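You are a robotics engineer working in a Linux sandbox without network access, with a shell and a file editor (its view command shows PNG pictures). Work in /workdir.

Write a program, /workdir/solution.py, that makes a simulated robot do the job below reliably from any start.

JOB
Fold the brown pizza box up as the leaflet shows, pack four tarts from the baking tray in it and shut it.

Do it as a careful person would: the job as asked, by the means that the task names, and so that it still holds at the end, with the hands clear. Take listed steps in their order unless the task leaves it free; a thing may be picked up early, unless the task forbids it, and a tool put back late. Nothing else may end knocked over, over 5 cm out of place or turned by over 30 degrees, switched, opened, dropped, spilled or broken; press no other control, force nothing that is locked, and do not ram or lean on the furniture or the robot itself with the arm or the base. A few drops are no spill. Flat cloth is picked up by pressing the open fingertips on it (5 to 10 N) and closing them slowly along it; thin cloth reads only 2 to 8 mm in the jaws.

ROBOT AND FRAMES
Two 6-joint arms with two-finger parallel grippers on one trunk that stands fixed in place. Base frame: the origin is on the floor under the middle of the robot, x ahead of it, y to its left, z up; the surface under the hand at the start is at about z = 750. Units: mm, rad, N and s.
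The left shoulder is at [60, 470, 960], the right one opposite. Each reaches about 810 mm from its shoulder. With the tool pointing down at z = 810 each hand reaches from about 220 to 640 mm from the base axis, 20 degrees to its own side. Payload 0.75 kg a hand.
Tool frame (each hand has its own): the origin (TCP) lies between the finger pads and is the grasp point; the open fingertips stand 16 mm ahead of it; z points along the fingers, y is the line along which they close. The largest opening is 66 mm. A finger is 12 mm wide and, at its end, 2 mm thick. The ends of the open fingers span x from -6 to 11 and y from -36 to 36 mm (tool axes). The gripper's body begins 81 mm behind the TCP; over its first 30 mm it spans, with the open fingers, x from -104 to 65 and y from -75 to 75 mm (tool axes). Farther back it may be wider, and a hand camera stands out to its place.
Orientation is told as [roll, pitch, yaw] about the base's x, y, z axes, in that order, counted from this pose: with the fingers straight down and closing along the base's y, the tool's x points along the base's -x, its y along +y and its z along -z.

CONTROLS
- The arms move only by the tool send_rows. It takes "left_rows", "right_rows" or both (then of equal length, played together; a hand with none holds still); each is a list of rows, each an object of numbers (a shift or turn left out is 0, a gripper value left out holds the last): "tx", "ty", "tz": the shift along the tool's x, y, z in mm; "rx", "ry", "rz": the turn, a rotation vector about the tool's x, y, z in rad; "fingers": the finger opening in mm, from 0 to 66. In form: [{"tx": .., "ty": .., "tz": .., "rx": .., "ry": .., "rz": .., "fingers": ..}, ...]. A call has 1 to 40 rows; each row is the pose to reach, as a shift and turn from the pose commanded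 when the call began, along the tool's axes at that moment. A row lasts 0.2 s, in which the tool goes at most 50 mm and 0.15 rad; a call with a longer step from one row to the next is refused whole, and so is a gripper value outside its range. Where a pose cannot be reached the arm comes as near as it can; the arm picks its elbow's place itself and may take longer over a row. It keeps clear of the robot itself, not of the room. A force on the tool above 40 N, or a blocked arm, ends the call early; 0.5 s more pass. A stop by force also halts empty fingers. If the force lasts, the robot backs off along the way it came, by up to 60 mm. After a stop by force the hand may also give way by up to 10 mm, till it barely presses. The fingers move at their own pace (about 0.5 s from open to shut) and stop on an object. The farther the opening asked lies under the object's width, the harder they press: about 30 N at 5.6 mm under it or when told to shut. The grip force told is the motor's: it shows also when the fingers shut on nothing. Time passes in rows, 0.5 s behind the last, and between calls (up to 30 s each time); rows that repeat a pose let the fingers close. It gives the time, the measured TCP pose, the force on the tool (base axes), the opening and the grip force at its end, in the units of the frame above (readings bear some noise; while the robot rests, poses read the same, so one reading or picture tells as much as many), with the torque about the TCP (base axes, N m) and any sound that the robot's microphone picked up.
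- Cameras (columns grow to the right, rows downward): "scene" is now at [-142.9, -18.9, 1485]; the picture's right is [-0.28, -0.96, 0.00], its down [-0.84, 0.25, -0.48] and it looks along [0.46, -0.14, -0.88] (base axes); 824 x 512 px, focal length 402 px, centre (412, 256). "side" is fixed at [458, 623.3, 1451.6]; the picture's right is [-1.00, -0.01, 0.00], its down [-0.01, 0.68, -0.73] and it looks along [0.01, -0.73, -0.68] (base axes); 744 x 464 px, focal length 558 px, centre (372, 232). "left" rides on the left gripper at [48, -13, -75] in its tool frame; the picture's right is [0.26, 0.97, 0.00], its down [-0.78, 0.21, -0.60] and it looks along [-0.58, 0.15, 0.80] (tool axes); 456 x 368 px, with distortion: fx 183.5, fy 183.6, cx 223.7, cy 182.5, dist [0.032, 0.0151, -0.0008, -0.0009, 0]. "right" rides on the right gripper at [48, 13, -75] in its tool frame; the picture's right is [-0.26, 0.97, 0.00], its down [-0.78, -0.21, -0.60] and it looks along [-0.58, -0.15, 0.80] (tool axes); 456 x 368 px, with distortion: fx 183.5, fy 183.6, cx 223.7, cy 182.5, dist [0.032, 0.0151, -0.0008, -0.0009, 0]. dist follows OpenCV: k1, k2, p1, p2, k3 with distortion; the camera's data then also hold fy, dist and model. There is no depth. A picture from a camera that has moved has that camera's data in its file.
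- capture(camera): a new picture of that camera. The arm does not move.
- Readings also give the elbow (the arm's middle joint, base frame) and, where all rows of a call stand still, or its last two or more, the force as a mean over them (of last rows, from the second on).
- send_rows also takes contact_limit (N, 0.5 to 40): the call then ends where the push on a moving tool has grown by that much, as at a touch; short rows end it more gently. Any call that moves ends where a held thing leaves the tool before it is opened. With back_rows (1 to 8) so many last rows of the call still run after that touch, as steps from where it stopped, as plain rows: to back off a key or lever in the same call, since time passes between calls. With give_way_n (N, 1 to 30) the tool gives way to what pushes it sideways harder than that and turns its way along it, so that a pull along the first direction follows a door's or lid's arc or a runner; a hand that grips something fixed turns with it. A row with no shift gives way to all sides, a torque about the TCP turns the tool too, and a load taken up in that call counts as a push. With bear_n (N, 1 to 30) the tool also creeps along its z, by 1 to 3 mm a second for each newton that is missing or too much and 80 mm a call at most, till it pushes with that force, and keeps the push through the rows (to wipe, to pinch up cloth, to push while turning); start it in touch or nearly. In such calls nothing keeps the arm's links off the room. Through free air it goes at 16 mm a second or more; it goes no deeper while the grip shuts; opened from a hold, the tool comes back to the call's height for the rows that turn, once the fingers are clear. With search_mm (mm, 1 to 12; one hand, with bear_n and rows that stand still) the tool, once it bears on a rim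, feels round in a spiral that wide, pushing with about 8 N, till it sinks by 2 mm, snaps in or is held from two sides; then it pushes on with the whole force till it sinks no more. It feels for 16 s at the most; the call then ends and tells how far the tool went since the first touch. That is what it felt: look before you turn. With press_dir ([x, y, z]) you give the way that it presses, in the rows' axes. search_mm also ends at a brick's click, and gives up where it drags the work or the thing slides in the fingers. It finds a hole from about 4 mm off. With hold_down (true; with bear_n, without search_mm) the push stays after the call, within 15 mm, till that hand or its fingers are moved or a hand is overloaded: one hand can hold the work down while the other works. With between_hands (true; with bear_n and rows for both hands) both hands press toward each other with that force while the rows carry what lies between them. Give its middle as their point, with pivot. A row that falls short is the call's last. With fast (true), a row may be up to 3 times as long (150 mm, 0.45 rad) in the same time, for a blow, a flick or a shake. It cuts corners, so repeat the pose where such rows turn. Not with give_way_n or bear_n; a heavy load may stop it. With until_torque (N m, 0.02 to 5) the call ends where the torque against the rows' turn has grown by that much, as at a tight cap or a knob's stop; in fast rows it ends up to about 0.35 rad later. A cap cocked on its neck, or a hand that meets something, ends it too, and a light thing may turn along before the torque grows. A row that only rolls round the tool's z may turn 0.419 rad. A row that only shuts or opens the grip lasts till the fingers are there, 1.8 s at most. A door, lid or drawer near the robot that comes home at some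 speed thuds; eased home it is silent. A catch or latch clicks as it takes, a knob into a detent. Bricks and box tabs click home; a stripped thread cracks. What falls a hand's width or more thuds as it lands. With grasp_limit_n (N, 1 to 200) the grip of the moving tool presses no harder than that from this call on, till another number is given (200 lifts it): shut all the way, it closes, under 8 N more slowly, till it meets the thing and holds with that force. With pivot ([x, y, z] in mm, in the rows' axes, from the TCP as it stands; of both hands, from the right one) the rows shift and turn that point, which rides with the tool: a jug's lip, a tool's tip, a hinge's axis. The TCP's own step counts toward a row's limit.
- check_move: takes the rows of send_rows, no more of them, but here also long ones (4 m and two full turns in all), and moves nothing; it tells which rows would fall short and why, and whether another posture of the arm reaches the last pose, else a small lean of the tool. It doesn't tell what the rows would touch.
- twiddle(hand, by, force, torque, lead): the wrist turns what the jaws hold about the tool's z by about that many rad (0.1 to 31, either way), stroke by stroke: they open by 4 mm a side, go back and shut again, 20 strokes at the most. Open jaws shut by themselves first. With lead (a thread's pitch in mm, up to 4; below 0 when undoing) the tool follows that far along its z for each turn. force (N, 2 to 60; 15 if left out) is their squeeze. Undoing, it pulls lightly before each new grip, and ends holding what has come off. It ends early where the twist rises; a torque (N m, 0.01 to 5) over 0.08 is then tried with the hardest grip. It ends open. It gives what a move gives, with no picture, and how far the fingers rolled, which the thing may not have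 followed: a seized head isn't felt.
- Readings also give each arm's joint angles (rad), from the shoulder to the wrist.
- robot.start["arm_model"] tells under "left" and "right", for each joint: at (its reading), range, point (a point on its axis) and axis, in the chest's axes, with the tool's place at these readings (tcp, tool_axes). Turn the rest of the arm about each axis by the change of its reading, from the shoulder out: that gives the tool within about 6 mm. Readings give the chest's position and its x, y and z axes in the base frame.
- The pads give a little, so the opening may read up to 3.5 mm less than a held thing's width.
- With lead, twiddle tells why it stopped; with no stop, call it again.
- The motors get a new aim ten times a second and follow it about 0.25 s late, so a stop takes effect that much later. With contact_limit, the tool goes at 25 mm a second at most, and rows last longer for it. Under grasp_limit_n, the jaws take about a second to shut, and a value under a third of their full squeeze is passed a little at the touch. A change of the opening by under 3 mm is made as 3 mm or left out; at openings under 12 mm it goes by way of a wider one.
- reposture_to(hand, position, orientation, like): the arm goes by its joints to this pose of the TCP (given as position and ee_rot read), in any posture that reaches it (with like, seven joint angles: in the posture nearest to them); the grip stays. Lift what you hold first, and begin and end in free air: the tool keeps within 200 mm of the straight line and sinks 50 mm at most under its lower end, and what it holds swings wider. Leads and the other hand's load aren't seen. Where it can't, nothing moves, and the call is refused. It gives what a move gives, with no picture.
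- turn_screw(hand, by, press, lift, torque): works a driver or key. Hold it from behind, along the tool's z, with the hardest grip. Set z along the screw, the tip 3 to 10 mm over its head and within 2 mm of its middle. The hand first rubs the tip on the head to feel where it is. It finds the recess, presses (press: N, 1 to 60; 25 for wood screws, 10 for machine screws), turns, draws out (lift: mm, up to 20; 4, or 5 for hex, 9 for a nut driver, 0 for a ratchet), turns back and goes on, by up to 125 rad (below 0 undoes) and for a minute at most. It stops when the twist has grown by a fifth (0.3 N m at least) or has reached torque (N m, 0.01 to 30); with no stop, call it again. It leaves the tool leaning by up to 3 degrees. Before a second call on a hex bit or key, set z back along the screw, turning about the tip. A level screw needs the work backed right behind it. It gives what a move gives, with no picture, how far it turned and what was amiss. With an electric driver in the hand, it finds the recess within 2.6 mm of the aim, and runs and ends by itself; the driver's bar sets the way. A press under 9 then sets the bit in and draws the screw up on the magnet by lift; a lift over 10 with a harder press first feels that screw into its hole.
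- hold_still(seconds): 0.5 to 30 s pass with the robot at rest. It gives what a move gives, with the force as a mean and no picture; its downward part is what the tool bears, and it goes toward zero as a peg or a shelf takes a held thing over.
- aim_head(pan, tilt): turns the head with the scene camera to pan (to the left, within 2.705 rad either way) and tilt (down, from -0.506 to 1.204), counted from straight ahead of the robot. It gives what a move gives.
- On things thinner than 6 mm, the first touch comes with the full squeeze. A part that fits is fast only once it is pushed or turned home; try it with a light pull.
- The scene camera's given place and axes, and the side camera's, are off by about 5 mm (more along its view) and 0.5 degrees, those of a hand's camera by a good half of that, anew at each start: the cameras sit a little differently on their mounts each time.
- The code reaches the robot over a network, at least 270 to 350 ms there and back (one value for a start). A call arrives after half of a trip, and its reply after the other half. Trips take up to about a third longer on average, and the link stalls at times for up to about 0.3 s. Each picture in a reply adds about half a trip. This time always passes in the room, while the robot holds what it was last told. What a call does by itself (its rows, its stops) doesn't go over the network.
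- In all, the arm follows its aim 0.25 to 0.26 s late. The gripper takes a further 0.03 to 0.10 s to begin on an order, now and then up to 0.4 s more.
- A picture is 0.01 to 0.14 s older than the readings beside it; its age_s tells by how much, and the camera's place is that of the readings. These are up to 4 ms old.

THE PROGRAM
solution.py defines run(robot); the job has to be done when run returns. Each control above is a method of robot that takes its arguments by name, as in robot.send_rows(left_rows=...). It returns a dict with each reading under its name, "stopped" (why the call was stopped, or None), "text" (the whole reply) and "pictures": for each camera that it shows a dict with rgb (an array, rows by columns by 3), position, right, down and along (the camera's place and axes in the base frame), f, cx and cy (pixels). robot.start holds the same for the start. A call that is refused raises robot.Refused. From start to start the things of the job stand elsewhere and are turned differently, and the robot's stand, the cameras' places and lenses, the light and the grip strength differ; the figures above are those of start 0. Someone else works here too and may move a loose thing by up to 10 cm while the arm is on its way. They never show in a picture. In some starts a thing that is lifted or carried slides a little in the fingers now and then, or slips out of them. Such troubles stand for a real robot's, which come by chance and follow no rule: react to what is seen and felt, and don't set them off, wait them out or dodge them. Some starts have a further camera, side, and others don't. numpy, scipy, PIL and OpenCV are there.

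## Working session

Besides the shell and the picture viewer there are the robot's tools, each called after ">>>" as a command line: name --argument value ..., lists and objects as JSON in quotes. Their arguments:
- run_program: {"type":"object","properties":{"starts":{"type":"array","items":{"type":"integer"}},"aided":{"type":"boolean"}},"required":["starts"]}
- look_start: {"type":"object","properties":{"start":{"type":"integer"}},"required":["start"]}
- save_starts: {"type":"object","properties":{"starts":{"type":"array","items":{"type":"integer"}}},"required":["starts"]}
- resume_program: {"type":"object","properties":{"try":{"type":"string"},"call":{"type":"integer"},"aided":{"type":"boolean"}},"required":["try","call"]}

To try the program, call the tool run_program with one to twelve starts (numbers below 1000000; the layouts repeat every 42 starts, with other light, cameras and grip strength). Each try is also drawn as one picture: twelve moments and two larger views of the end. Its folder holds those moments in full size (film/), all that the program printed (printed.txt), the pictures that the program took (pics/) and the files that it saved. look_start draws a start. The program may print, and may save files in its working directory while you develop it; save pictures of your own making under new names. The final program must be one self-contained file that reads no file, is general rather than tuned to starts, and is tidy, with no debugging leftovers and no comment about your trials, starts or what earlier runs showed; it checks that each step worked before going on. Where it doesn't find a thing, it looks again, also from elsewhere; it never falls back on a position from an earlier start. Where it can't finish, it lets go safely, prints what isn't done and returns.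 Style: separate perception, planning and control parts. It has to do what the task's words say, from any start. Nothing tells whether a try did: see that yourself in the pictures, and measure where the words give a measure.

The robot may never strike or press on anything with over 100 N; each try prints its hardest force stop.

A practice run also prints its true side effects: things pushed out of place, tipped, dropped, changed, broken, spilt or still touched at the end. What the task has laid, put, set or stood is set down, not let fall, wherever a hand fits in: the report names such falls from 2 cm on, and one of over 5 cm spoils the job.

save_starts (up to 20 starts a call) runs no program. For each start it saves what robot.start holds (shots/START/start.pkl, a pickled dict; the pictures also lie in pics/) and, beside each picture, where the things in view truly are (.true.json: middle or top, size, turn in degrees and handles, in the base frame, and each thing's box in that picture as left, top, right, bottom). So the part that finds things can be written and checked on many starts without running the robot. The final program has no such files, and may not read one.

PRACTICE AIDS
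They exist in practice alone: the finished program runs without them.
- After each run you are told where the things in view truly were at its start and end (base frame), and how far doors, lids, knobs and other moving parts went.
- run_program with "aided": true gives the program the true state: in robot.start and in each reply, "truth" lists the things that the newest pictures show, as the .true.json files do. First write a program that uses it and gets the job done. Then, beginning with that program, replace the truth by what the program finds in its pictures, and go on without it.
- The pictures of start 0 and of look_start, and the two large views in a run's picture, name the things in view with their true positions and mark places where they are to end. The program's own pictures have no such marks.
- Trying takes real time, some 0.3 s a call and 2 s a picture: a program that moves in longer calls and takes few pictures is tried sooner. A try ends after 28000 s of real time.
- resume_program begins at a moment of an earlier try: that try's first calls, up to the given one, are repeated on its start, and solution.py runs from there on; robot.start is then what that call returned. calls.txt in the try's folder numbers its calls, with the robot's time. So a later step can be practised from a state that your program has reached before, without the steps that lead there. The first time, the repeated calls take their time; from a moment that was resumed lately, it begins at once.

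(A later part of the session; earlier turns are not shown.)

```bash
cd /workdir && sed -n 1,440p src/f_job.py
```

```text
# ==========================================================================
# Control: keeping track of the things on the table
# ==========================================================================

class Bench:
    """What is known of the table, the box and the tarts, and the moves and looks that keep it up to date."""
    HEAD_POSES = ((0.0, 0.92), (-0.35, 1.05), (0.35, 1.05))

    def __init__(self, robot):
        self.robot = robot
        self.right, self.left = Arm(robot, 'right'), Arm(robot, 'left')
        self.right.other, self.left.other = self.left, self.right
        self.box, self.shape = SEARCH_MIDDLE, Shape()
        self.guesses, self.last_guesses, self.guess_doubt = [{}], [{}], 0.0
        self.setbacks, self.sweeps = 0, dict.fromkeys(FLAPS, 0)
        self.edge, self.station, self.tarts, self.tray_places, self.packed = None, None, [], [], []

    @property
    def folds(self):
        return self.shape.folds

    def angle(self, *names):
        return sum(self.folds.get(name, 0.0) for name in names)

    def level_box(self):
        return shift(*self.box[:3, 3]) @ turn(z=heading(self.box))

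    def lid_stands(self):
        return any(folds.get('back', 0) > 15 for folds in [self.folds] + self.guesses)

    def expect(self, guesses, doubt=10.0):
        """Notes the folds that the coming action may leave; the next look finds out which it did."""
        self.guesses = self.last_guesses = list(guesses)
        self.guess_doubt = doubt

    def lid_folds(self):
        return {name: self.angle(name) for name in ('back', 'lid')}

    def doubt_lid(self):
        """Allows for a standing lid that was knocked backward or forward."""
        if self.lid_stands():
            guesses = [self.lid_folds() | guess for guess in self.guesses]
            self.expect(guess | {'back': guess['back'] + by} for by in (-20, 20, 0) for guess in guesses)

    def move(self, arm, tip, fingers=OPEN):
        """Travels to a tip frame of the base frame, over the lid's top where the lid is in the way."""
        ends = [arm.tip(arm.aim), tip]
        if self.lid_stands() and min(apply(inv(self.box), end[:3, 3])[1] for end in ends) < -40:
            for end in ends:
                ways = over_lid(end, arm.bearing(end[:3, 3]))
                frame = next((way for way in ways if arm.room([way]) > 0.1), end)
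                if min(np.abs(untwist(inv(each) @ frame)).max() for each in ends) > 3:
                    arm.travel(frame, fingers)
        arm.travel(tip, fingers)

    def park(self, arm):
        tip = arm.tip(arm.aim)
        lifted = shift(z=TABLE + 130 - tip[2, 3]) @ tip
        if tip[2, 3] < TABLE + 120 and arm.room([lifted]) > 0:
            arm.travel(lifted)
        try:
            if np.abs(untwist(inv(tip) @ PARKS[arm.name])).max() > 10:
                self.move(arm, PARKS[arm.name])
        except Cramped:
            arm.unwind(PARKS[arm.name])

    def let_go(self, arm):
        """Puts back a tart that is still held.  Else it eases off, opens the fingers
        a little unless they are shut on nothing, and backs off along them."""
        place, arm.taken_at = arm.taken_at, None
        if place is not None and arm.reading('width') > 1.4 * TART_RADIUS:
            put(arm, [shift(z=TABLE + TART_OVER_WALL - end[2, 3]) @ end for end in (arm.tip(), place)] + [place])
        tip, width = arm.tip(), min(arm.reading('width') + 22, OPEN) * (arm.reading('width') > 1)
        arm.trim = np.zeros(6)
        if arm.sent is not None and tip[2, 3] < TABLE + OVER_LID - 20:
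            away = [step for step in behind(tip, (10, 30, 60)) if arm.solve(step.tip, arm.aim)[1] < 1]
            arm.follow([Step(tip)] * 2 + [Step(tip, width)] * 3 + away)

    def scene_views(self):
        for pan, tilt in self.HEAD_POSES:
            self.robot.aim_head(pan=pan, tilt=tilt)
            yield View(self.robot.capture(camera='scene')['pictures']['scene'])

    def scan(self, turned=49):
        """Finds the box, which may have turned by so much, the table's edge and the loose tarts from the head."""
        for view in self.scene_views():
            found = [search_box(view, view.frame, self.level_box(), {**self.folds, **guess}, 200, turned)
                     for guess in (self.guesses[0], self.guesses[-1])[:len(self.guesses)]]
            box, score = max(found, key=lambda each: each[1])
            self.tell('scan %.2f' % score, box)  #D
            if score > 0.35:
                self.box, self.edge = box, self.edge or table_edge(view)
                self.note_tarts(view)
                if self.tarts or self.packed:
                    return
        raise Failure('the box or the tarts were not found')

    def note_tarts(self, view):
        loose = [tart for tart in find_tarts(view, view.frame) if beside_box(self.box, tart)]
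        self.tarts = loose[:max(TARTS - len(self.packed), 0)]

    def find_loose_tarts(self):
        for view in self.scene_views():
            self.note_tarts(view)
            if len(self.tarts) + len(self.packed) >= TARTS:
                return
            self.park(self.right)
        if not self.tarts:
            raise Failure('no more tarts were found')

    def match(self, arm, view, box, spread, guesses):
        """The best fit of the box to a hand's picture, starting from this frame; None if it is poor."""
        calibration = arm.calibration
        if spread:
            calibration.expect_box(box, spread, spread / 3)
        seen_at, doubt = calibration.predict(arm.joints())
        fit = max((fit_box(view, seen_at, inv(calibration.mount), doubt, self.shape.guessing(guess, self.guess_doubt))
                   for guess in guesses), key=clarity)
        return fit if fit and fit.matched >= max(25, 1.3 * fit.missed) and fit.surprise < 60 else None

    def rematch(self, arm, view, spread, poor):
        """After a poor fit: an earlier look may have settled on the wrong folds, or the box may have slid far."""
        fit = self.match(arm, view, self.box, spread, self.last_guesses)
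        if clarity(fit) > 0.25:
            self.tell('reopened %.2f' % clarity(poor), self.box)  #D
            return fit
        found, _ = search_box(view, arm.camera(), self.level_box(), self.folds | self.guesses[-1], 126, 35)
        self.tell('searched %.2f' % clarity(poor), found)  #D
        fit = self.match(arm, view, found, 12, self.guesses)
        return fit if clarity(fit) > clarity(poor) else self.match(arm, view, self.box, max(spread, 3), self.guesses)

    def look(self, arm, spread=8.0):
        """Measures the box from where the hand is.  It may have slid by spread since the last look."""
        view = arm.picture()
        fit = self.match(arm, view, self.box, spread, self.guesses)
        if clarity(fit) < -0.25:
            fit = self.rematch(arm, view, spread, fit)
        if fit is None:
            raise Failure('the box is not where it was expected')
        arm.calibration.update(arm.joints(), fit)
        self.box = arm.box = arm.camera() @ fit.seen_at
        self.shape, self.guesses = fit.shape, [{}]
        return fit  #D

    def hover(self, arm, place, spread=8.0, fingers=OPEN):
        """Goes to a tip frame of the box frame and looks, again if the box has moved."""
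        for _ in range(3):
            self.move(arm, self.box @ place, fingers)
            self.look(arm, spread)
            off = untwist(inv(self.box @ place) @ arm.tip())
            if np.linalg.norm(off[:3]) < 40 and np.linalg.norm(off[3:]) < 12:
                return

    def overview(self, spread=15.0):
        place = HIGH_VIEW if self.lid_stands() else LOW_VIEW
        places = (shift(0, -back) @ place for back in range(0, 200, 40))
        self.hover(self.right, next((p for p in places if self.right.room([self.box @ p]) > 0), place), spread)

    def survey(self, arm):
        """Views of the box at rest from several sides, which calibrate the arm."""
        spread = 20
        for place in SURVEYS[arm.name]:
            if arm.posture(self.box @ place) is not None:
                with suppress(Cramped):
                    self.move(arm, self.box @ place)
                    self.look(arm, spread)
                    spread = 0

    def clear_hands(self):
        for arm in (self.left, self.right):
            self.let_go(arm)
        for arm in (self.left, self.right):
            self.park(arm)

    def start_afresh(self):
        """Clears the hands and finds the box again, with less trust in what is known after each setback."""
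        self.clear_hands()
        if self.setbacks == 2:
            self.doubt_lid()
        self.scan(49 if self.setbacks < 4 else 175)
        self.overview(20)

    def flip_for(self, tips):
        """Which way round the right hand has more room along the tip frames that tips(flipped) gives."""
        return max((False, True), key=lambda flip: min(self.right.room([self.box @ tip for tip in tips(flip)]), 0.5))


# ==========================================================================
# Control: moving the box
# ==========================================================================

def drag(bench, goal):
    """Slides the flat blank with both fingertips pressed on its floor."""
    arm = bench.right
    bench.hover(arm, shift(z=HOVER) @ DRAG_GRIP)
    start = bench.level_box()
    way = (goal - start)[:2, 3] * 1.1
    shares = [0, *np.linspace(0, 1, int(np.linalg.norm(way) / 12) + 2), 1, 1]
    arm.follow(above(start @ DRAG_GRIP, (40, 15, 5))
               + [Step(shift(*way * share) @ start @ DRAG_GRIP, OPEN, downward(9)) for share in shares]
               + above(shift(*way) @ start @ DRAG_GRIP, (5, 30, 70, 110, 110)))
    bench.box = shift(*way * 0.85) @ start
    bench.overview()


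def carry(bench, goal):
    """Slides and turns the box by its raised near side."""
    arm = bench.right
    bench.hover(arm, shift(z=HOVER) @ CARRY_GRIP)
    start = bench.level_box()
    arm.follow(above(start @ CARRY_GRIP, (40, 15, 0, 0), 50.0) + [Step(start @ CARRY_GRIP, 0.0)], grasp_limit_n=200)
    way, angle = (goal - start)[:2, 3], heading(inv(start) @ goal)
    shares = np.linspace(0, 1, int(max(np.linalg.norm(way) / 15, abs(angle) / 4)) + 2)
    bench.box = shift(*way) @ start @ turn(z=angle)
    bench.expect([{'near side': bench.angle('near side')}])
    end = bench.box @ CARRY_GRIP
    arm.follow([Step(shift(*way * share) @ start @ turn(z=angle * share) @ CARRY_GRIP) for share in shares]
               + [Step(end), Step(end, 30.0), Step(end, 30.0)] + above(end, (5, 30)) + above(end, (70, 70), OPEN))
    bench.overview()


def bring(bench, goal, slack):
    """Brings the box to within slack of a frame on the table, or nearer once a stage has failed twice."""
    slack = slack if bench.setbacks < 2 else 12
    for _ in range(4):
        walled = bench.angle('near side') > 65
        if np.linalg.norm((goal - bench.box)[:2, 3]) < slack and (
                not walled or abs(heading(inv(bench.box) @ goal)) < slack / 3):
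            return
        (carry if walled else drag)(bench, goal)
    raise Failure('the box does not slide to its place')


# ==========================================================================
# Control: folding the walls
# ==========================================================================

def settle_press(arm, step):
    """Repeats a pressing step till the push is straight down and as strong as it should be."""
    for _ in range(4):
        if not arm.correct_push(downward(PRESS + 2), 3.5):
            return
        arm.work([step])


def level_tips(arm, plan, roll):
    """Rolls the pressing hand up till its inner fingertip just takes the load off the outer one; returns that roll."""
    rising = False
    for _ in range(16):
        settle_press(arm, plan.step(roll, OPEN))
        inner_bears = -plan.sign * arm.load()[1] > 0.3 * OPEN
        if inner_bears and rising:
            break
        rising = not inner_bears
        roll = max(roll + (0.3 if rising else -1.2), -6)
        arm.work([plan.step(roll, OPEN)])
    return roll


def prise(bench, plan):
    """The first stroke on a flat flap, which gives the outer fingertip only its thickness to hold on to.
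    Returns whether the edge was held to the end."""
    arm = bench.right
    arm.work(plan.near(plan.LEVEL))
    arm.true_up()
    arm.work(plan.land(plan.LEVEL), grasp_limit_n=10)
    roll = level_tips(arm, plan, plan.LEVEL)
    arm.work([plan.step(roll, OPEN, press) for press in (19, plan.FIRM, plan.FIRM)])
    arm.grip([OPEN - 4, plan.nip()])
    bench.tips(plan, 'nip %.1f d%d' % (roll, plan.drag))  #D
    plan.anchor(inv(arm.box) @ arm.tip(), arm.reading('width'))
    arm.work(plan.lift(roll, 4))
    arm.grip([plan.nip() - 8] * 2, grasp_limit_n=15)
    bench.tips(plan, 'regrip'); bench.peek('ns fs top inner front')  #D
    arm.work(plan.lift(4, 27))
    bench.tips(plan, 'lifted'); bench.peek('ns fs top inner front')  #D
    held = arm.reading('grasp_force') > 3
    arm.work(plan.release(arm.reading('width')))
    return held


def pinch(bench, plan):
    """One stroke that folds a raised flap farther."""
    arm, roll = bench.right, -0.5
    arm.work(plan.near(roll))
    arm.true_up()
    arm.work(plan.land(roll), grasp_limit_n=12 if plan.angle < 40 else 16)
    settle_press(arm, plan.step(roll, OPEN))
    if plan.angle < 40:
        arm.grip([OPEN - 4, plan.nip()])
        bench.tips(plan, 'nip d%d' % plan.drag)  #D
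        plan.anchor(inv(arm.box) @ arm.tip(), arm.reading('width'))
    arm.work(plan.fold(roll), bear_n=PRESS - 3 * (bench.setbacks % 2))
    bench.tips(plan, 'swept %.0f' % plan.reached); bench.peek()  #D
    if plan.reached >= plan.goal:
        arm.wait(6)
    arm.work(plan.release(arm.reading('width')))


def crease(bench, name, station):
    """Folds a flap that lies on the table till it rests at its angle, or nearly so after several full sweeps.
    After a stroke that gained nothing, the next one drags with another force."""
    flap, corner = FLAPS[name], 6.0 * (name == 'front wall')
    misses, lifted = 0, False

    def angle():
        return max(bench.angle(*flap.hinges), 0)

    def plan(flip):
        return Pinch(flap, flip, angle() + corner, DRAGS[misses % len(DRAGS)])

    for _ in range(20):
        if angle() >= flap.rest * np.interp(bench.sweeps[name], (1, 2, 4, 8), (1, 0.975, 0.95, 0.85)):
            return
        bring(bench, station(), 25 if name == 'near side' else 50)
        flipped = bench.flip_for(lambda flip: plan(flip).rolls())
        bench.hover(bench.right, plan(flipped).above(HOVER + 3 * corner))
        stroke, before = plan(flipped), angle()
        bench.expect([folded(flap, before)])
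        if before < 7 and not lifted:
            lifted = prise(bench, stroke)
        else:
            lifted = False
            pinch(bench, stroke)
        bench.sweeps[name] += stroke.reached >= flap.goal
        bench.expect(folded(flap, rest) for rest in np.linspace(before, rest_after(stroke.reached), 4))
        bench.overview()
        misses += not lifted and angle() < before + 4
    raise Failure(f'the {name} does not stay up')


def twist_ear(bench, name, push, goal=150.0):
    """Takes an ear by its faces, twists it past its place, and lets go where it comes to rest.
    A light push and tilt keep the box from turning along; what it does turn, the ear lacks."""
    def grip(angle, tilted=False):
        tilt = np.interp(angle, (start, start + 15, goal), EAR_TILTS) if tilted else 0.0
        return ear_grip(name, bench.folds | {name: angle}, tilt)

    arm, start, rest = bench.right, bench.angle(name), rest_after(goal)
    bench.move(arm, arm.box @ shift(z=45) @ grip(start), 44.0)
    bench.expect({name: angle} for angle in (start, 45, rest))
    arm.work(above(grip(start), (20, 5, 0, 0)) + [Step(grip(start), 0.0)], grasp_limit_n=20)
    arm.work([Step(grip(angle, True), None, downward(push)) for angle in np.linspace(start, goal, 20)[1:]])
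    bench.tell('twisted'); bench.peek()  #D
    arm.wait(4)
    held, before = arm.reading('width') > 1, bench.box
    arm.work([Step(grip(angle, True)) for angle in np.linspace(goal, rest, 8)[1:]] + [Step(grip(rest, True), 24.0)]
             + above(grip(rest), (0, 10)) + above(grip(rest), (30, 55), OPEN))
    if held:
        bench.expect([{name: angle} for angle in ((start, rest - 3) if start < 40 else (rest - 3,))], 2)
    bench.overview()
    likely = max(rest_after(goal - abs(heading(inv(before) @ bench.box))) - 3, start)
    if held and abs(bench.angle(name) - likely) > 6:
        bench.expect([{name: likely}], 2)
        bench.overview(2)


def pin_down(arm):
    """Pins the box's floor to the table with shut fingertips."""
    arm.travel(arm.box @ shift(z=80) @ PIN, 0.0)
    arm.work(above(PIN, (40, 18, 9, 7)))
    arm.true_up()
    arm.work(above(PIN, (4, 1)) + pressing(PIN, (5, 10, PRESS)))
    settle_press(arm, *pressing(PIN, [PRESS]))


def turn_over(bench):
    """While the right hand pins the box, the left raises the front wall and hooks the inner wall down."""
    left, right = bench.left, bench.right
    bench.hover(left, RollOver(bench.folds).approach()[0].tip, 0)
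    bench.hover(right, shift(0, -45, 100) @ turn(z=90) @ DOWN)
    pin_down(right)
    bench.look(left)
    plan = RollOver(bench.folds)
    bench.expect([{}, WALL_SPRUNG], 6)
    left.work(plan.approach())
    left.true_up()
    left.work(plan.raise_wall())
    left.hold_to(plan.raise_wall()[-1])
    bench.tell('raised', arm=left); bench.peek('front top inner ffe nfe')  #D
    left.work(plan.reach_over())
    for shares in ((0, 0.5), (0.5, 1)):
        left.work(plan.turn_over(*shares))
        bench.tell('turning', arm=left)  #D
        left.hold_to(plan.wall_turn(shares[1]), 3)
        bench.tell('turned', arm=left); bench.peek('front top inner ffe nfe', 'left')  #D
    left.grip([plan.wall_turn(1).fingers - 7] * 2)
    bench.tell('hooked', arm=left); bench.peek('front top inner ffe nfe', 'left')  #D
    right.work(pressing(PIN, (9, 4)) + above(PIN, (2, 10, 40, 80)))


def squeeze_wall(bench):
    """The right hand takes over from the left and holds the inner wall lightly against the front wall."""
    left, right = bench.left, bench.right
    right.travel(right.box @ WALL_VIEW, OPEN)
    bench.expect([WALL_HOOKED], 3)
    bench.look(right)
    bench.expect([WALL_SPRUNG], 6)
    right.travel(right.box @ astride(56, 95, 23).tip, 56.0)
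    right.work([astride(56, height, 23) for height in (80, 68, 68)])
    right.true_up()
    right.work([astride(56, height, 23) for height in (55, 45, 36, 29, 25, 25)]
               + [astride(33 + gap, 25, gap) for gap in (16, 9, 3)], grasp_limit_n=18)
    bench.tell('astride'); bench.peek('front top inner ffe nfe')  #D
    right.work([astride(width, 25, gap) for width, gap in ((30, 1), (25, 0), (20, 0), (15, 0), (11, 0))]
               + [astride(10, 25)._replace(fingers=0.0)] * 2)
    bench.tell('squeezed'); bench.peek('front top inner ffe nfe')  #D
    left.follow(RollOver.release(left.tip(left.aim)))
    right.grip([14.0] * 2)
    right.grip([0.0] * 3, grasp_limit_n=8)
    bench.tell('pinched'); bench.peek('front top inner ffe nfe')  #D
    if right.reading('width') > 17:
        raise Failure('the inner wall does not lie against the front wall')


def press_ridge(arm, ridge, force, rounds, done):
    """Presses ever harder, up to what the arm allows, and afresh after a stop.  Returns the push last asked for."""
    for _ in range(rounds):
        try:
            arm.work(pressing(ridge, [force] * 4))
        except Failure:
            arm.settle()
            force /= 2
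            continue
        print(arm.robot.n, 'ridge %d' % force, f0(arm.reading('force')))  #D
        if done():
            break
        force += np.clip(0.5 * (HARDEST_PRESS - arm.load()[0]), -4, 5)
    return force


def over_ridge(arm, ridge):
    arm.travel(arm.box @ shift(z=35) @ ridge, 0.0)
    arm.work(above(ridge, (20, 12, 10, 10)))
    arm.true_up()
    arm.work(above(ridge, (5, 2)))
```

```bash
cd /workdir && sed -n 441,843p src/f_job.py
```

```text
def press_home(arm, ridge, force):
    """Raises the push on the ridge from this force to the hardest, keeps it up a while and leaves."""
    press_ridge(arm, ridge, force, 10, lambda: -6 < arm.load()[0] - HARDEST_PRESS < 2)
    arm.wait(12)
    arm.work(pressing(ridge, (10, 0)) + above(ridge, (10, 30, 60, 90)))


def lock_wall(bench):
    """The left hand presses on the wall's ridge till the tabs click into their slots, and then till they are home."""
    left, right = bench.left, bench.right
    bench.expect([WALL_LOCKED | {'top': 58, 'inner': 122}], 2)
    bench.look(left)
    bench.expect([WALL_SPRUNG, WALL_LOCKED], 3)
    ridge = on_ridge(bench.box, bench.edge, -45)
    over_ridge(left, ridge)
    right.work(pressing(astride(10, 25).tip, (4, 8, 11, 11)))
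    left.clicked = False
    force = press_ridge(left, ridge, 6.0, 16, lambda: left.clicked)
    bench.tell('right'); bench.peek('front top inner')  #D
    right.work([astride(24, 25)] * 3)
    press_home(left, ridge, force)
    bench.peek('front top inner')  #D
    right.work([astride(40, height, 15) for height in (35, 55, 80, 105)])


# ==========================================================================
# Control: folding the lid
# ==========================================================================

def tip_back(bench, force):
    """Creases the back wall by tipping the box onto it.  A firm grip would work the front wall's tabs loose."""
    arm = bench.right
    bench.hover(arm, shift(z=70) @ FRONT_GRIP)
    arm.work(above(FRONT_GRIP, (48, 25, 8, 0, 0), 40.0) + [Step(FRONT_GRIP, 0.0)] * 2, grasp_limit_n=force)
    bench.expect({'back': angle, 'lid': -4} for angle in (0, 25, 35, 45))
    arm.work(tipping(np.linspace(0, 96, 19)))
    bench.tell('tipped'); bench.peek('back lid front top inner')  #D
    arm.wait(4)
    arm.work(tipping(np.linspace(96, 0, 19)) + tipping([0]) + [Step(FRONT_GRIP, 40.0)] * 2
             + above(FRONT_GRIP, (30, 70), OPEN))
    bench.overview()


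def reseat_wall(bench):
    """Presses the front wall's tabs home again, as tipping the box draws them up a little."""
    bench.overview(6)
    bench.hover(bench.left, RIDGE_VIEW, 10)
    ridge = on_ridge(bench.box, bench.edge + 10, -10)
    over_ridge(bench.left, ridge)
    press_home(bench.left, ridge, 6.0)
    bench.peek('front top inner')  #D
    bench.park(bench.left)


def hold_box(bench):
    """The left hand takes the box by its near side."""
    arm, shape = bench.left, bench.shape
    bench.hover(arm, shift(0, 40, 70) @ SIDE_GRIP @ shift(z=-40), 12)
    bench.hover(arm, SIDE_GRIP @ shift(z=-60), 0)
    arm.work(behind(SIDE_GRIP, (45, 30, 30), 36.0))
    arm.true_up()
    arm.work(behind(SIDE_GRIP, (15, 5, 0, 0)) + [Step(SIDE_GRIP, 0.0)] * 2, grasp_limit_n=200)
    bench.tell('held', arm=arm)  #D
    bench.shape = shape
    bench.overview(6)


def stand_lid(bench):
    """Takes the lid by its end and bends it up till it stands."""
    def grips(flip, way, radius=-18):
        return [tab_grip(TWISTS['flap'][0], flip, folds, radius) for folds in way]

    arm = bench.right
    flipped = bench.flip_for(lambda flip: grips(flip, between(bench.folds, LID_BENT, 12)))
    bench.hover(arm, grips(flipped, [bench.folds], 85)[0], 3)
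    up = grips(flipped, between(bench.folds, LID_BENT, 16))
    down = grips(flipped, between(bench.folds | LID_BENT, LID_STANDING, 8))
    bench.expect([{}, {'back': 40, 'lid': 20}, LID_STANDING])
    arm.work(behind(up[0], (78, 48, 18, 0, 0), OPEN) + [Step(up[0], 0.0)] * 2, grasp_limit_n=15)
    arm.work([Step(tip) for tip in up])
    bench.tell('bent'); bench.peek('back lid')  #D
    arm.wait(4)
    arm.work([Step(tip) for tip in down]
             + [Step(down[-1], OPEN)] * 2 + behind(down[-1], (28, 58, 88)))
    bench.overview(6)


def twist_tab(bench, name):
    """Takes a wing or the flap by its faces, twists it past its place, and lets go where it comes to rest."""
    def room(choice):
        out, _ = twisting(*choice, bench.folds)
        return min(arm.room([bench.box @ tip for tip in [out[0] @ shift(z=-45)] + out[::3] + out[-1:]]), 0.1)

    arm = bench.right
    how, flipped = max(((how, flip) for how in TWISTS[name] for flip in (False, True)), key=room)
    bench.hover(arm, tab_grip(how, flipped, bench.folds) @ shift(z=-45), 3)
    out, back = twisting(how, flipped, bench.folds)
    bench.expect(bench.lid_folds() | {name: angle} for angle in (bench.angle(name), 50, rest_after(how.goal)))
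    arm.work(behind(out[0], (38, 30, 30), OPEN))
    arm.true_up()
    arm.work(behind(out[0], (15, 0, 0)) + [Step(out[0], 0.0)] * 2, grasp_limit_n=22)
    arm.work([Step(tip) for tip in out + out[-1:]])
    bench.tell('twisted'); bench.peek('back lid flap fw nw top')  #D
    arm.wait(4)
    arm.work([Step(tip) for tip in back] + behind(back[-1], (0, 0), 30.0) + behind(back[-1], (12, 25))
             + behind(back[-1], (45,), OPEN))
    bench.overview(6)


# ==========================================================================
# Control: the tarts
# ==========================================================================

TART_GRIP_FORCE, UPRIGHT_REACH, RIGHT_REACH = 4.0, 565.0, 612.0


def pick(bench, arm, tart, lean):
    """Finds a tart near where it was seen and takes it up."""
    def grip():
        return tart_grip(tart, clear_yaw(bench.box, tart, arm.bearing(tart)), lean)

    for height in (85, 50, 50):
        bench.move(arm, grip() @ shift(z=-height))
        view = arm.picture()
        seen = [each for each in find_tarts(view, arm.camera()) if beside_box(bench.box, each)]
        near = min(seen, key=lambda each: np.linalg.norm(each - tart), default=None)
        if near is None or np.linalg.norm(near - tart) > 45:
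            raise Failure('a tart is not where it was seen')
        last, tart = tart, fit_tart(view, arm.camera(), near)
        bench.tell_tart(arm, near, tart)  #D
        if tart is None:
            raise Failure('a tart\'s rim is unclear')
        if height < 85 and np.linalg.norm(tart - last) < 12:
            break
    arm.follow(behind(grip(), (35, 24, 24)))
    arm.true_up()
    arm.follow(behind(grip(), (12, 3, 0, 0)))
    arm.grip([0.0] * 3, grasp_limit_n=TART_GRIP_FORCE)
    bench.tell('gripped', arm=arm)  #D
    if not 1.4 * TART_RADIUS < arm.reading('width') < 2.3 * TART_RADIUS:
        raise Failure('the fingers missed a tart')
    arm.taken_at = grip()
    arm.follow(above(grip(), (5, 15, TABLE + TART_CARRIED - tart[2])))


def put(arm, way):
    """Carries the tart through these tip frames, sets it down at the last and leaves it."""
    steps = [step for a, b in zip([arm.tip(arm.aim)] + way, way[:-1]) for step in straight(a, b)]
    arm.follow(steps + straight(way[-2], shift(z=8) @ way[-1], pace=10) + above(way[-1], (8, 8)))
    if arm.reading('width') < 1.4 * TART_RADIUS:
        raise Failure('a tart slipped from the fingers')
    arm.true_up()
    arm.follow(above(way[-1], (4, 1, 0, 0)))
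    arm.taken_at, width = None, min(arm.reading('width') + 12, OPEN)
    arm.follow(behind(way[-1], (0, 0, 0), width) + behind(way[-1], (8, 20, 45, 80)))


def hand_over(bench, tart):
    """The left hand brings a tart to where the right one reaches it."""
    left, right = bench.left, bench.right

    def reaches(arm, middle, lean):
        grip = tart_grip(middle, arm.bearing(middle), lean)
        return arm.room([grip, grip @ shift(z=-85), shift(z=35) @ grip]) > 0.1

    places = [place for place in handover_places(bench.box, bench.edge, bench.tray_places, bench.tarts)
              if right.distance(place) < RIGHT_REACH - 15]
    choices = ((lean, place) for lean in (25, 35, 12) if reaches(left, tart, lean)
               for place in places[:12] if reaches(left, place, lean))
    lean, place = next(choices, (None, None))
    if place is None:
        raise Failure('a tart is out of reach')
    pick(bench, left, tart, lean)
    end = tart_grip(place, left.bearing(place), lean)
    put(left, [shift(z=TABLE + TART_CARRIED - place[2]) @ end, end])
    bench.park(left)
    return place


def pack(bench, tart):
    """The right hand sets a tart in the box and checks that it is there."""
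    arm = bench.right
    x, y = free_place(bench.packed)
    yaw = 45 if x < 0 or y > 0 else 135
    pick(bench, arm, tart, max(arm.distance(tart) - UPRIGHT_REACH, 0) / 3.5)
    way = [tart_grip(middle, yaw) for middle in ((x, 150, TART_CARRIED), (x, 135, TART_OVER_WALL),
                                                 (x, min(y, 45), TART_OVER_WALL), (x, y, TART_IN_BOX))]
    put(arm, [arm.box @ tip for tip in way])
    count_packed(bench)


def count_packed(bench):
    """Looks into the box, which also refreshes its place."""
    arm = bench.right
    bench.hover(arm, PACKING_VIEW)
    view = arm.picture()
    tarts = [tart for tart in find_tarts(view, arm.camera()) if in_box(arm.box, tart)]
    bench.packed = [apply(inv(arm.box), tart) for tart in tarts]
    bench.tell_packed()  #D


# ==========================================================================
# Control: shutting
# ==========================================================================

def stop_box(bench):
    """The left hand sets its fingertips before the front wall, so that the box cannot slide forward."""
    arm, shape = bench.left, bench.shape
    bench.hover(arm, box_stop(150, 90).tip, 10, 0.0)
    arm.work([box_stop(125, 60), box_stop(110, 38), box_stop(104, 32), box_stop(104, 32)])
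    arm.true_up()
    arm.work([box_stop(y, 32) for y in (99, 95, 93, 93)])
    bench.shape = shape
    bench.overview(6)


def lower_lid(bench, flipped):
    """The right hand levers the lid down till its flap hangs before the front wall, and keeps it there."""
    arm, steps = bench.right, lowering(flipped, bench.folds)
    bench.move(arm, arm.box @ shift(0, -55, 60) @ steps[0].tip)
    arm.work([Step(shift(0, -5 - 0.8 * rise, rise) @ steps[0].tip, steps[0].fingers) for rise in (40, 20, 0, 0)])
    arm.true_up()
    bench.expect(LID_SPRUNG)
    arm.work(steps, contact_limit=22)
    arm.work(lid_press(flipped, 68, 3))
    bench.tell('lowered'); bench.peek('back lid flap fw nw top', 'left')  #D


def tuck_flap(bench, flipped):
    """The left hand bends the flap in over the front wall, and the right one presses it down behind that wall."""
    left, right = bench.left, bench.right
    left.work([box_stop(102, 32), box_stop(120, 38), box_stop(145, 60), box_stop(160, 100)])
    left.travel(left.box @ FRONT_VIEW, OPEN)
    bench.expect([HALF_SHUT])
    bench.look(left, 5)
    bench.expect(LID_SPRUNG + [SHUT])
    near, push = guiding(bench.folds)
    left.work(near)
    left.true_up()
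    left.work(push)
    bench.tell('guided', arm=left); bench.peek('back lid flap fw nw top', 'left')  #D
    right.work(lid_press(flipped, 76, 4) + lid_press(flipped, 80, 6) + lid_press(flipped, 82, 9) * 2)
    right.work(lid_press(flipped, 82, 13) * 2)
    bench.tell('harder'); bench.peek('back lid flap fw nw top', 'left')  #D
    left.work([fence(*place) for place in ((76, 63, 3), (76, 70, 2), (80, 74, 0), (95, 78), (120, 90))]
              + [Step(FRONT_VIEW, OPEN)] * 3)
    bench.tell('left'); bench.peek('back lid flap fw nw top', 'left')  #D


def press_lid(bench, flipped):
    """The right hand presses the lid home and leaves it; the left one sees whether it stays."""
    arm = bench.right
    arm.work(lid_press(flipped, 86, 5) + lid_press(flipped, 90, 6) + lid_press(flipped, 90, 9) * 2)
    bench.tell('home')  #D
    end = on_lid(flipped, 90, 90, 18, 0).tip
    arm.work([Step(shift(0, y, z) @ end) for y, z in ((0, 3), (-3, 10), (-12, 30), (-30, 70), (-40, 120))])
    arm.wait(5)
    bench.look(bench.left, 5)


# ==========================================================================
# The job
# ==========================================================================

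def repeat(action, measure, marks, trouble):
    """Repeats an action till the measure passes its mark; there is one mark for each time that it is taken."""
    for mark in marks[:-1]:
        if measure() > mark:
            return
        action()
    if measure() <= marks[-1]:
        raise Failure(trouble)


def find_things(bench):
    for arm in (bench.left, bench.right):
        bench.park(arm)
    bench.scan()
    bench.survey(bench.right)


def fold_sides(bench):
    crease(bench, 'near side', lambda: first_station(bench.box, bench.edge))
    bring(bench, folding_station(bench.edge, bench.tarts), 25)
    crease(bench, 'far side', lambda: folding_station(bench.edge, bench.tarts))


def fold_ears(bench):
    def twist(name):
        grips = [bench.box @ ear_grip(name, bench.folds | {name: angle}) for angle in range(0, 151, 30)]
        reached = bench.right.room([shift(z=45) @ grips[0]] + grips) > 0.15
        bring(bench, folding_station(bench.edge, bench.tarts), 50 if reached else 15)
        twist_ear(bench, name, next(pushes))

    for ear in EARS:
        pushes = iter(EAR_PUSHES)
        repeat(lambda: twist(ear), lambda: bench.angle(ear), (78, 78, 75, 68), f'the {ear} does not stay in')


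def crease_front(bench):
    for name in ('inner wall', 'front wall'):
        crease(bench, name, lambda: folding_station(bench.edge, bench.tarts))


def roll_front(bench):
    def roll():
        bring(bench, bench.station, 15)
        bench.survey(bench.left)
        turn_over(bench)
        squeeze_wall(bench)
        lock_wall(bench)
        bench.park(bench.left)
        bench.overview()

    if bench.station is None:
        bench.find_loose_tarts()
        bench.station = shared_station(bench.edge, bench.tarts)
    repeat(roll, lambda: bench.angle('front'), [80] * 4, 'the front wall does not stay locked')


def raise_back(bench):
    def tip():
        bring(bench, bench.station, 25)
        tip_back(bench, next(forces))

    forces = iter((8, 12, 16))
    repeat(tip, lambda: bench.angle('back'), (35, 35, 30, 22), 'the back wall does not stay up')
    bench.expect([WALL_SPRUNG, WALL_LOCKED], 3)
    bench.hover(bench.right, PACKING_VIEW)
    roll_front(bench)
    reseat_wall(bench)


def fold_lid(bench):
    bring(bench, bench.station, 25)
    hold_box(bench)
    repeat(lambda: stand_lid(bench), lambda: bench.angle('back', 'lid'), [68] * 4, 'the lid does not stand')
    for name, least in LEAST_REST.items():
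        repeat(lambda: twist_tab(bench, name), lambda: bench.angle(name), [least] * 5, f'the {name} does not stay in')
    bench.let_go(bench.left)
    bench.park(bench.left)


def pack_tarts(bench):
    right = bench.right
    count_packed(bench)
    for _ in range(8):
        if len(bench.packed) >= TARTS:
            return
        bench.find_loose_tarts()
        bench.tray_places = bench.tray_places or bench.tarts
        tart = min(bench.tarts, key=right.distance)
        if right.distance(tart) > RIGHT_REACH:
            tart = hand_over(bench, tart)
        pack(bench, tart)
    raise Failure('the tarts do not stay in the box')


def shut_box(bench):
    def shut():
        bring(bench, bench.station, 25)
        stop_box(bench)
        flipped = bench.flip_for(lambda flip: [step.tip for step in lowering(flip, bench.folds)])
        lower_lid(bench, flipped)
        tuck_flap(bench, flipped)
        press_lid(bench, flipped)

    repeat(shut, lambda: bench.angle('back', 'lid'), [170] * 4, 'the lid does not stay shut')
    for arm in (bench.left, bench.right):
        bench.park(arm)


STAGES = [('finding the box', find_things), ('folding the sides', fold_sides), ('folding the ears', fold_ears),
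          ('creasing the front wall', crease_front), ('rolling the front wall over', roll_front),
          ('raising the back wall', raise_back), ('folding the lid', fold_lid),
          ('packing the tarts', pack_tarts), ('shutting the box', shut_box)]
TRIES = 8


def carry_out(bench, stage):
    """Does one stage; after a trouble it lets go, looks afresh and goes on.  Returns the last trouble, if any."""
    trouble = None
    for bench.setbacks in range(TRIES):
        try:
            if trouble:
                bench.start_afresh()
            return stage(bench)
        except (Failure, bench.robot.Refused, ValueError) as error:
            trouble = error
            print(f'Setback: {trouble}.')
            bench.tell_trouble(error)  #D
    return trouble


def run(robot):
    bench = Bench(robot)
    for number, (_, stage) in enumerate(STAGES):
        trouble = carry_out(bench, stage)
        if trouble:
            carry_out(bench, Bench.clear_hands)
            print(f'Stopped because {trouble}. Not done: ' + ', '.join(name for name, _ in STAGES[number:]) + '.')
            return
    print('The box is folded, packed with four tarts and shut.')
```

```bash
cd /workdir && cat src/a_geom.py src/b_box.py src/e_arm.py
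```

```text
"""Folds a pizza box from its blank, packs four tarts in it and shuts it.

Lengths are in mm and angles in degrees, except joint angles, which are in rad.
The box frame lies on the table under the middle of the box's floor, with y
toward the roll-over front wall and x toward the side far from the robot.
The tip frame has the tool's axes and lies midway between the fingertips.
"""
import math
from collections import namedtuple
from contextlib import suppress

import cv2
import numpy as np
from scipy.linalg import block_diag
from scipy.spatial.transform import Rotation


# ==========================================================================
# Geometry
# ==========================================================================

def sin(degrees):
    return math.sin(math.radians(degrees))


def cos(degrees):
    return math.cos(math.radians(degrees))


def pose(rotation, position):
    frame = np.eye(4)
    frame[:3, :3] = rotation
    frame[:3, 3] = position
    return frame


def shift(x=0.0, y=0.0, z=0.0):
    return pose(np.eye(3), (x, y, z))


def twist(six):
    """The frame with this shift and rotation vector."""
    return pose(Rotation.from_rotvec(np.radians(six[3:6])).as_matrix(), six[:3])


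def untwist(frame):
    return np.r_[frame[:3, 3], np.degrees(Rotation.from_matrix(frame[:3, :3]).as_rotvec())]


def turn(x=0.0, y=0.0, z=0.0):
    return twist([0, 0, 0, x, y, z])


def inv(frame):
    return pose(frame[:3, :3].T, -frame[:3, :3].T @ frame[:3, 3])


def apply(frame, points):
    return np.asarray(points, float) @ frame[:3, :3].T + frame[:3, 3]


def blend(a, b, share):
    return a @ twist(untwist(inv(a) @ b) * share)


def heading(frame):
    return math.degrees(math.atan2(frame[1, 0], frame[0, 0]))


def square_up(columns):
    """The rotation nearest to three measured axes."""
    u, _, v = np.linalg.svd(np.array(columns, float).T)
    return u @ v


def unit(vectors):
    return vectors / (np.linalg.norm(vectors, axis=-1, keepdims=True) + 1e-9)


def slopes(function, at, step=0.02):
    """The Jacobian of a function, by differences."""
    middle = function(at)
    return np.array([(function(at + step * e) - middle) / step for e in np.eye(len(at))]).T


def inside(polygon, points):
    a = np.asarray(polygon, float)
    b = np.roll(a, -1, 0)
    x, y = points[:, :1], points[:, 1:2]
    with np.errstate(all='ignore'):
        crossing = a[:, 0] + (y - a[:, 1]) * (b[:, 0] - a[:, 0]) / (b[:, 1] - a[:, 1])
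        return (((a[:, 1] > y) != (b[:, 1] > y)) & (x < crossing)).sum(1) % 2 == 1


DOWN = turn(y=180)
TIP = shift(3.7, 0, 16)
OPEN = 66.0
TABLE = 750.0


class Chain:
    """One arm's six joints, from the robot's own arm model."""
    USED = [0, 1, 3, 4, 5, 6]

    def __init__(self, model, chest):
        self.zero = np.array(model['at'])[self.USED]
        self.limits = np.array(model['range'])[self.USED]
        self.points = np.array(model['point'])[self.USED] + chest
        self.axes = unit(np.array(model['axis'])[self.USED])
        self.tool = pose(square_up(model['tool_axes']), np.array(model['tcp']) + chest)
        self.shoulder = self.points[1]

    def forward(self, joints):
        """The tool's frame and its Jacobian."""
        frame, axes, points = np.eye(4), [], []
        turns = Rotation.from_rotvec(self.axes * (joints - self.zero)[:, None]).as_matrix()
        for axis, point, rotation in zip(self.axes, self.points, turns):
            axes.append(frame[:3, :3] @ axis)
            points.append(frame[:3, :3] @ point + frame[:3, 3])
            frame = frame @ pose(rotation, point - rotation @ point)
        frame = frame @ self.tool
        return frame, np.vstack([np.cross(axes, frame[:3, 3] - points).T, np.transpose(axes)])

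    def frame(self, joints):
        return self.forward(joints)[0]

    def solve(self, target, joints):
        """The joints nearest to the given ones that reach the target, and what they miss it by."""
        weights = np.array([1, 1, 1, 200, 200, 200.0])
        for _ in range(60):
            frame, jacobian = self.forward(joints)
            rotation = Rotation.from_matrix(target[:3, :3] @ frame[:3, :3].T).as_rotvec()
            error = np.r_[target[:3, 3] - frame[:3, 3], rotation] * weights
            if np.abs(error).max() < 0.02:
                break
            jacobian = jacobian * weights[:, None]
            step = np.linalg.solve(jacobian.T @ jacobian + 9 * np.eye(6), jacobian.T @ error)
            joints = joints + step / max(1, np.abs(step).max() / 0.3)
        return joints, np.abs(error).max()


# ==========================================================================
# The box: panels of the flat blank, each hinged to its parent
# ==========================================================================

CARD = 2.8
WALL = 48.0
SIDES = {'near': -1, 'far': 1}
Panel = namedtuple('Panel', 'parent crease axis outline')


def mirrored(outline):
    return [(-x, y) for x, y in outline[::-1]]


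def blank_panels():
    def across(parent, crease, way, half):
        return Panel(parent, (0, crease), (way, 0), half + mirrored(half))

    panels = {
        'floor': across(None, 0, 1, [(86.5, -91.5), (86.5, 91.5)]),
        'front': across('floor', 91.5, 1, [(86.5, 91.5), (86.5, 139.5)]),
        'top': across('front', 139.5, 1, [(82.5, 139.5), (82.5, 146.4)]),
        'inner': across('top', 146.4, 1, [(82.5, 146.4), (82.5, 191.5), (64, 191.5),
                                          (62, 194), (31, 194), (29, 191.5)]),
        'back': across('floor', -91.5, -1, [(86.5, -139.5), (86.5, -91.5)]),
        'lid': across('back', -139.5, -1, [(82, -312), (82, -139.5)]),
        'flap': across('lid', -312, -1, [(66, -350), (77, -312)]),
    }
    for name, sign in SIDES.items():
        place = list if sign > 0 else mirrored
        side = name + ' side'
        panels[side] = Panel('floor', (86.5 * sign, 0), (0, -sign), place(
            [(86.5, -88), (134.5, -88), (134.5, 88), (86.5, 88)]))
        panels[name + ' front ear'] = Panel(side, (0, 88), (1, 0), place(
            [(89.5, 88), (133, 88), (133, 128), (120, 146.5), (89.5, 146.5)]))
        panels[name + ' back ear'] = Panel(side, (0, -88), (-1, 0), place(
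            [(89.5, -142), (120, -142), (133, -124), (133, -88), (89.5, -88)]))
        panels[name + ' wing'] = Panel('lid', (82 * sign, 0), (0, -sign), place(
            [(82, -303), (121, -291), (121, -187), (109, -168), (95, -153), (82, -147)]))
    return panels


PANELS = blank_panels()
SLOTS = [[(x - 18, 82), (x - 18, 87), (x + 18, 87), (x + 18, 82)] for x in (47, -47)]


def panel_frames(folds):
    """For each panel, the map from the flat blank's coordinates to the box frame."""
    frames = {None: np.eye(4)}
    for name, panel in PANELS.items():
        hinge = np.array([*panel.crease, CARD / 2])
        rotation = turn(*np.multiply(panel.axis, folds.get(name, 0.0)))[:3, :3]
        frames[name] = frames[panel.parent] @ pose(rotation, hinge - rotation @ hinge)
    del frames[None]
    return frames


def edge_samples(gap=5.0):
    """Rows of panel number, place and direction along all edges of the blank."""
    rows = []
    for number, (name, panel) in enumerate(PANELS.items()):
        for outline in [panel.outline] + (SLOTS if name == 'floor' else []):
            corners = np.array(outline, float)
            for a, b in zip(corners, np.roll(corners, -1, 0)):
                count = int(np.linalg.norm(b - a) / gap + 0.1)
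                rows += [(number, *(a + (i + 0.5) / count * (b - a)), *unit(b - a)) for i in range(count)]
    return np.array(rows)


EDGES = edge_samples()


def ray_hits(frames, eye, points):
    """Per panel and point, where the ray through the point meets the panel: 1 at the point, inf if never."""
    hits = np.full((len(PANELS), len(points)), np.inf)
    for number, (name, panel) in enumerate(PANELS.items()):
        back = inv(frames[name])
        start = apply(back, eye)
        way = apply(back, points) - start
        with np.errstate(all='ignore'):
            share = (CARD / 2 - start[2]) / way[:, 2]
            spot = start + share[:, None] * way
        met = (share > 0) & inside(panel.outline, spot)
        for slot in SLOTS if name == 'floor' else []:
            met &= ~inside(slot, spot)
        hits[number, met] = share[met]
    return hits


# ==========================================================================
# Control: one arm
# ==========================================================================

class Failure(Exception):
    """A step that could not be done."""


class Cramped(Failure):
    """The arm cannot follow its rows from the posture that it is in."""


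class Arm:
    """Moves the fingertips to true poses, with the joints' lag and give allowed for."""
    STIFFNESS = np.array([80.0, 270, 230, 55, 80, 10])
    ROW_SHIFT, ROW_TURN = 42.0, 7.5

    def __init__(self, robot, name):
        self.robot, self.name, self.reply = robot, name, robot.start
        self.chain = Chain(robot.start['arm_model'][name], np.array(robot.start['chest position']))
        stated = inv(self.read_pose()) @ View(robot.start['pictures'][name]).frame
        self.stated_mount = stated
        self.calibration = Calibration(self.chain, stated)
        self.way = np.zeros(6)
        self.aim = self.joints()
        self.trim = np.zeros(6)
        self.sent, self.in_step, self.other = None, False, None
        self.box, self.clicked = None, False
        self.taken_at = None

    def reading(self, key):
        return self.reply[f'{self.name}_{key}']

    def read_pose(self):
        rotation = Rotation.from_euler('xyz', self.reading('ee_rot')).as_matrix()
        return pose(rotation @ DOWN[:3, :3], self.reading('position'))

    def joints(self):
        return self.chain.solve(self.read_pose(), np.array(self.reading('joint angles'))[Chain.USED])[0]

    def tip(self, joints=None):
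        return self.calibration.tool(self.joints() if joints is None else joints) @ TIP

    def camera(self):
        return self.calibration.tool(self.joints()) @ self.calibration.mount

    def bearing(self, point):
        return math.degrees(math.atan2(*(point - self.chain.shoulder)[1::-1]))

    def distance(self, point):
        return np.linalg.norm((point - self.chain.shoulder)[:2])

    def picture(self):
        view = View(self.robot.capture(camera=self.name)['pictures'][self.name])
        if self.calibration.mount is self.stated_mount and self.reading('width') > OPEN - 1:
            mount = find_mount(view, self.stated_mount)
            self.calibration.mount = self.stated_mount if mount is None else mount
        view.mask_fingers(self.calibration.mount, self.reading('width'))
        return view

    def solve(self, tip, near):
        return self.calibration.joints(tip @ inv(TIP), near)

    def posture(self, tip):
        """The elbow-up joints for a tip frame, with the wrist's roll nearest to its middle; None if out of reach."""
        bearing = math.radians(self.bearing(tip[:3, 3]))
        roll = (bearing - math.radians(heading(tip @ DOWN)) + math.pi) % (2 * math.pi) - math.pi
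        side = np.sign(self.chain.axes[0, 2])
        joints, miss = self.solve(tip, np.array([side * bearing, 0.5, 1.5, 0, 1.2, side * roll]))
        low, high = self.chain.limits.T
        within = (joints > low + 0.05).all() and (joints < high - 0.05).all()
        return joints if miss < 0.5 and within and 0.4 < joints[2] < 2.7 else None

    def room(self, tips):
        """The least distance, in rad, from a joint's end or from the straight wrist along these tip frames."""
        joints, least = self.posture(tips[0]), np.inf
        if joints is None:
            return -np.inf
        for tip in tips:
            joints, miss = self.solve(tip, joints)
            low, high = self.chain.limits.T
            least = min(least, *(joints - low), *(high - joints), joints[2] - 0.3, joints[4] - 0.15, 1 - miss)
        return least

    def lag(self, joints, give):
        """How far the command must lead the joints for their weight and their friction, which grows with the load."""
        tool = self.chain.frame(joints)
        lever = self.distance(tool[:3, 3] - 150 * tool[:3, 2])
        sag = np.array([0, 0.041 * lever, 5.5, 0.5, 1, 0])
        friction = np.array([3, 3.5, 2.5, 4.5, 4, 5]) + np.array([0, 0.48, 0.5, 0, 0, 0]) * np.abs(sag - 1000 * give)
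        return (self.way * friction - sag) / 1000

    def tip_jacobian(self, joints, lever=0.0):
        tool, jacobian = self.chain.forward(joints)
        return jacobian[:3] + np.cross(jacobian[3:].T, tool[:3, :3] @ (TIP[:3, 3] + (0, lever, 0))).T

    def give(self, joints, force, lever=0.0):
        """How far the joints give when the fingertips push with this force."""
        return self.tip_jacobian(joints, lever).T @ force / 1000 / self.STIFFNESS

    def command(self, joints, step):
        """The pose to send so that the joints come to these angles and the tips press as asked."""
        self.way = np.clip(self.way + (joints - self.aim) / 0.002, -1, 1)
        self.aim = joints
        give = self.give(joints, step.push, step.lever)
        return self.chain.frame(joints + self.trim + self.lag(joints, give) + give)

    def settle(self):
        """In free air, gives the arm an absolute command, from which rows can be counted."""
        self.command_absolutely(self.command(self.joints(), Step(None)))

    def unwind(self, tip):
        """In free air, goes to a tip frame by the joints, out of whatever posture the arm is in."""
        joints = self.posture(tip)
        self.command_absolutely(self.command(joints, Step(None)), like=np.insert(joints, 2, 0).tolist())

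    def command_absolutely(self, target, **options):
        """Beside the other hand this may be refused; then rows lead there from the command that the pose suggests."""
        angles = Rotation.from_matrix((target @ DOWN)[:3, :3]).as_euler('xyz')
        try:
            self.reply = self.robot.reposture_to(hand=self.name, position=target[:3, 3].tolist(),
                                                 orientation=angles.tolist(), **options)
            self.in_step = not self.reply['stopped']
            self.sent = target if self.in_step else self.read_pose()
        except self.robot.Refused:
            joints = self.joints()
            give = self.give(joints, -np.array(self.reading('force')))
            self.sent, self.in_step = self.chain.frame(joints + self.lag(joints, give) + give), False
            print('   REFUSED', self.name, f0((target - self.sent)[:3, 3]))  #D
            self.send([(target, None)], {})

    def true_up(self):
        """In free air, adds to the next commands what the joints fell short by."""
        short = np.clip(self.aim - self.joints(), -0.015, 0.015)
        self.way = np.clip(self.way + short / 0.002 * (self.way * short > 0), -1, 1)
        self.trim = self.trim + short

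    def hold_to(self, step, slack=2.0):
        """Repeats a step, each time with what the joints fell short by, till the tips are there."""
        for _ in range(4):
            if np.linalg.norm((self.tip() - self.box @ step.tip)[:3, 3]) < slack:
                break
            self.true_up()
            self.work([step] * 2)

    def correct_push(self, force, slack):
        """In contact, adds to the next commands what the push lacks of this force; False if that is within slack."""
        lacking = force + np.array(self.reading('force'))
        if np.linalg.norm(lacking) < slack:
            return False
        self.trim = self.trim + self.give(self.aim, 0.8 * lacking)
        return True

    def load(self):
        """The upward force on the fingertips, and where it acts along the tool's y."""
        axes, force = self.tip()[:3, :3], np.array(self.reading('force'))
        torque = np.array(self.reading('ft_torque')) * 1000 - np.cross(axes @ TIP[:3, 3], force)
        return force[2], -torque @ axes[:, 0] / max(force[2], 3)

    def follow(self, steps, **options):
        """Runs the steps; where the grip merely lost what it pinched, it goes on with the rest."""
        rows = []
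        for step in steps:
            joints, miss = self.solve(step.tip, self.aim)
            if miss > 2:
                raise Failure(f'a pose is out of the {self.name} arm\'s reach')
            target = self.command(joints, step)
            rows += [(target, step.fingers)]
        while rows:
            rows = self.send(rows, options)

    def work(self, steps, **options):
        """Runs steps that are given in the frame of the box, as this arm's camera last saw it."""
        self.follow([step._replace(tip=self.box @ step.tip, push=self.box[:3, :3] @ step.push) for step in steps],
                    **options)

    def send(self, rows, options):
        """Sends the first rows in one call and returns those that are still to do."""
        spread, last = [], self.sent
        for target, fingers in rows:
            change = untwist(inv(last) @ target)
            count = math.ceil(max(np.linalg.norm(change[:3]) / 48, np.linalg.norm(change[3:]) / 8.4, 1e-6))
            spread += [(blend(last, target, (i + 1) / count), fingers) for i in range(count)]
            last = target
        now = spread[:40]
        message = []
        for target, fingers in now:
            change = untwist(inv(self.sent) @ target)
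            row = dict(zip(('tx', 'ty', 'tz', 'rx', 'ry', 'rz'), [*change[:3], *np.radians(change[3:])]))
            message.append({**row, **({} if fingers is None else {'fingers': np.clip(fingers, 0, OPEN)})})
        message = [{key: float(value) for key, value in row.items()} for row in message]
        if 'bear_n' in options:
            way = unit(self.tip_jacobian(self.aim) @ self.give(self.aim, downward(1.0)))
            options = options | {'press_dir': (way @ self.sent[:3, :3]).tolist(), 'bear_n': -options['bear_n'] * way[2]}
            self.in_step = False
        self.reply = self.robot.send_rows(**{self.name + '_rows': message}, **options)
        self.clicked = self.clicked or 'click' in self.reply['text']
        reason = self.reply['stopped'] or ('out of reach' in self.reply['text'] and 'short of its goal')
        if not reason:
            self.sent = now[-1][0]
            return spread[40:]
        print('   STOP', self.robot.n, reason[:70], self.reading('force'))  #D
        self.heed_stop()
        lost = 'left the tool' in reason
        if not lost or self.taken_at is not None:
            self.aim, self.taken_at = self.joints(), None if lost else self.taken_at
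            raise (Failure if self.reply['stopped'] else Cramped)(f'the {self.name} arm was {reason}')
        done = int(reason.split('row')[1].split()[0])
        if 'bear_n' not in options:
            self.command_absolutely(now[done - 1][0])
        return spread[min(done, len(spread) - 1):]

    def heed_stop(self):
        """A stop leaves both arms commanded to where they are; the other one is sent back to its command."""
        self.sent, self.in_step = self.read_pose(), False
        if self.other.sent is not None:
            self.other.reply = self.reply
            self.other.command_absolutely(self.other.sent)

    def route(self, tip, fingers=None):
        """Steps along the straight line to a tip frame, turning the way that the wrist allows."""
        goal = self.posture(tip)
        if goal is None:
            raise Failure(f'a pose is out of the {self.name} arm\'s reach')
        begin, start = self.aim, self.tip(self.aim)
        turns = [self.tip(begin + share * (goal - begin)) for share in np.linspace(0, 1, 9)]
        angle = sum(np.linalg.norm(untwist(inv(a) @ b)[3:]) for a, b in zip(turns, turns[1:]))
        count = math.ceil(max(np.linalg.norm(tip[:3, 3] - start[:3, 3]) / self.ROW_SHIFT, angle / self.ROW_TURN, 1))
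        steps, (low, high) = [], self.chain.limits.T
        for share in np.arange(1, count + 1) / count:
            joints = begin + share * (goal - begin)
            frame = pose(self.tip(joints)[:3, :3], start[:3, 3] + share * (tip[:3, 3] - start[:3, 3]))
            steps.append(Step(self.tip(np.clip(self.solve(frame, joints)[0], low + 0.05, high - 0.05)), fingers))
        return steps + steps[-1:]

    def travel(self, tip, fingers=None):
        self.trim = np.zeros(6)
        for _ in range(3):
            if not self.in_step:
                self.settle()
            self.follow(self.route(tip, fingers))
            off = untwist(inv(tip) @ self.tip())
            if np.linalg.norm(off[:3]) < 20 and np.linalg.norm(off[3:]) < 5:
                return
            print('   ASTRAY', self.name, f0(off))  #D
            self.in_step = False
        raise Failure(f'the {self.name} arm does not get to its place')

    def grip(self, widths, **options):
        rows = [(self.sent, width) for width in widths]
        while rows:
            rows = self.send(rows, options)

    def wait(self, seconds):
        self.reply = self.robot.hold_still(seconds=seconds)
        if self.reply['stopped']:
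            print('   STOP wait', self.reply['stopped'][:70])  #D
            self.heed_stop()
```

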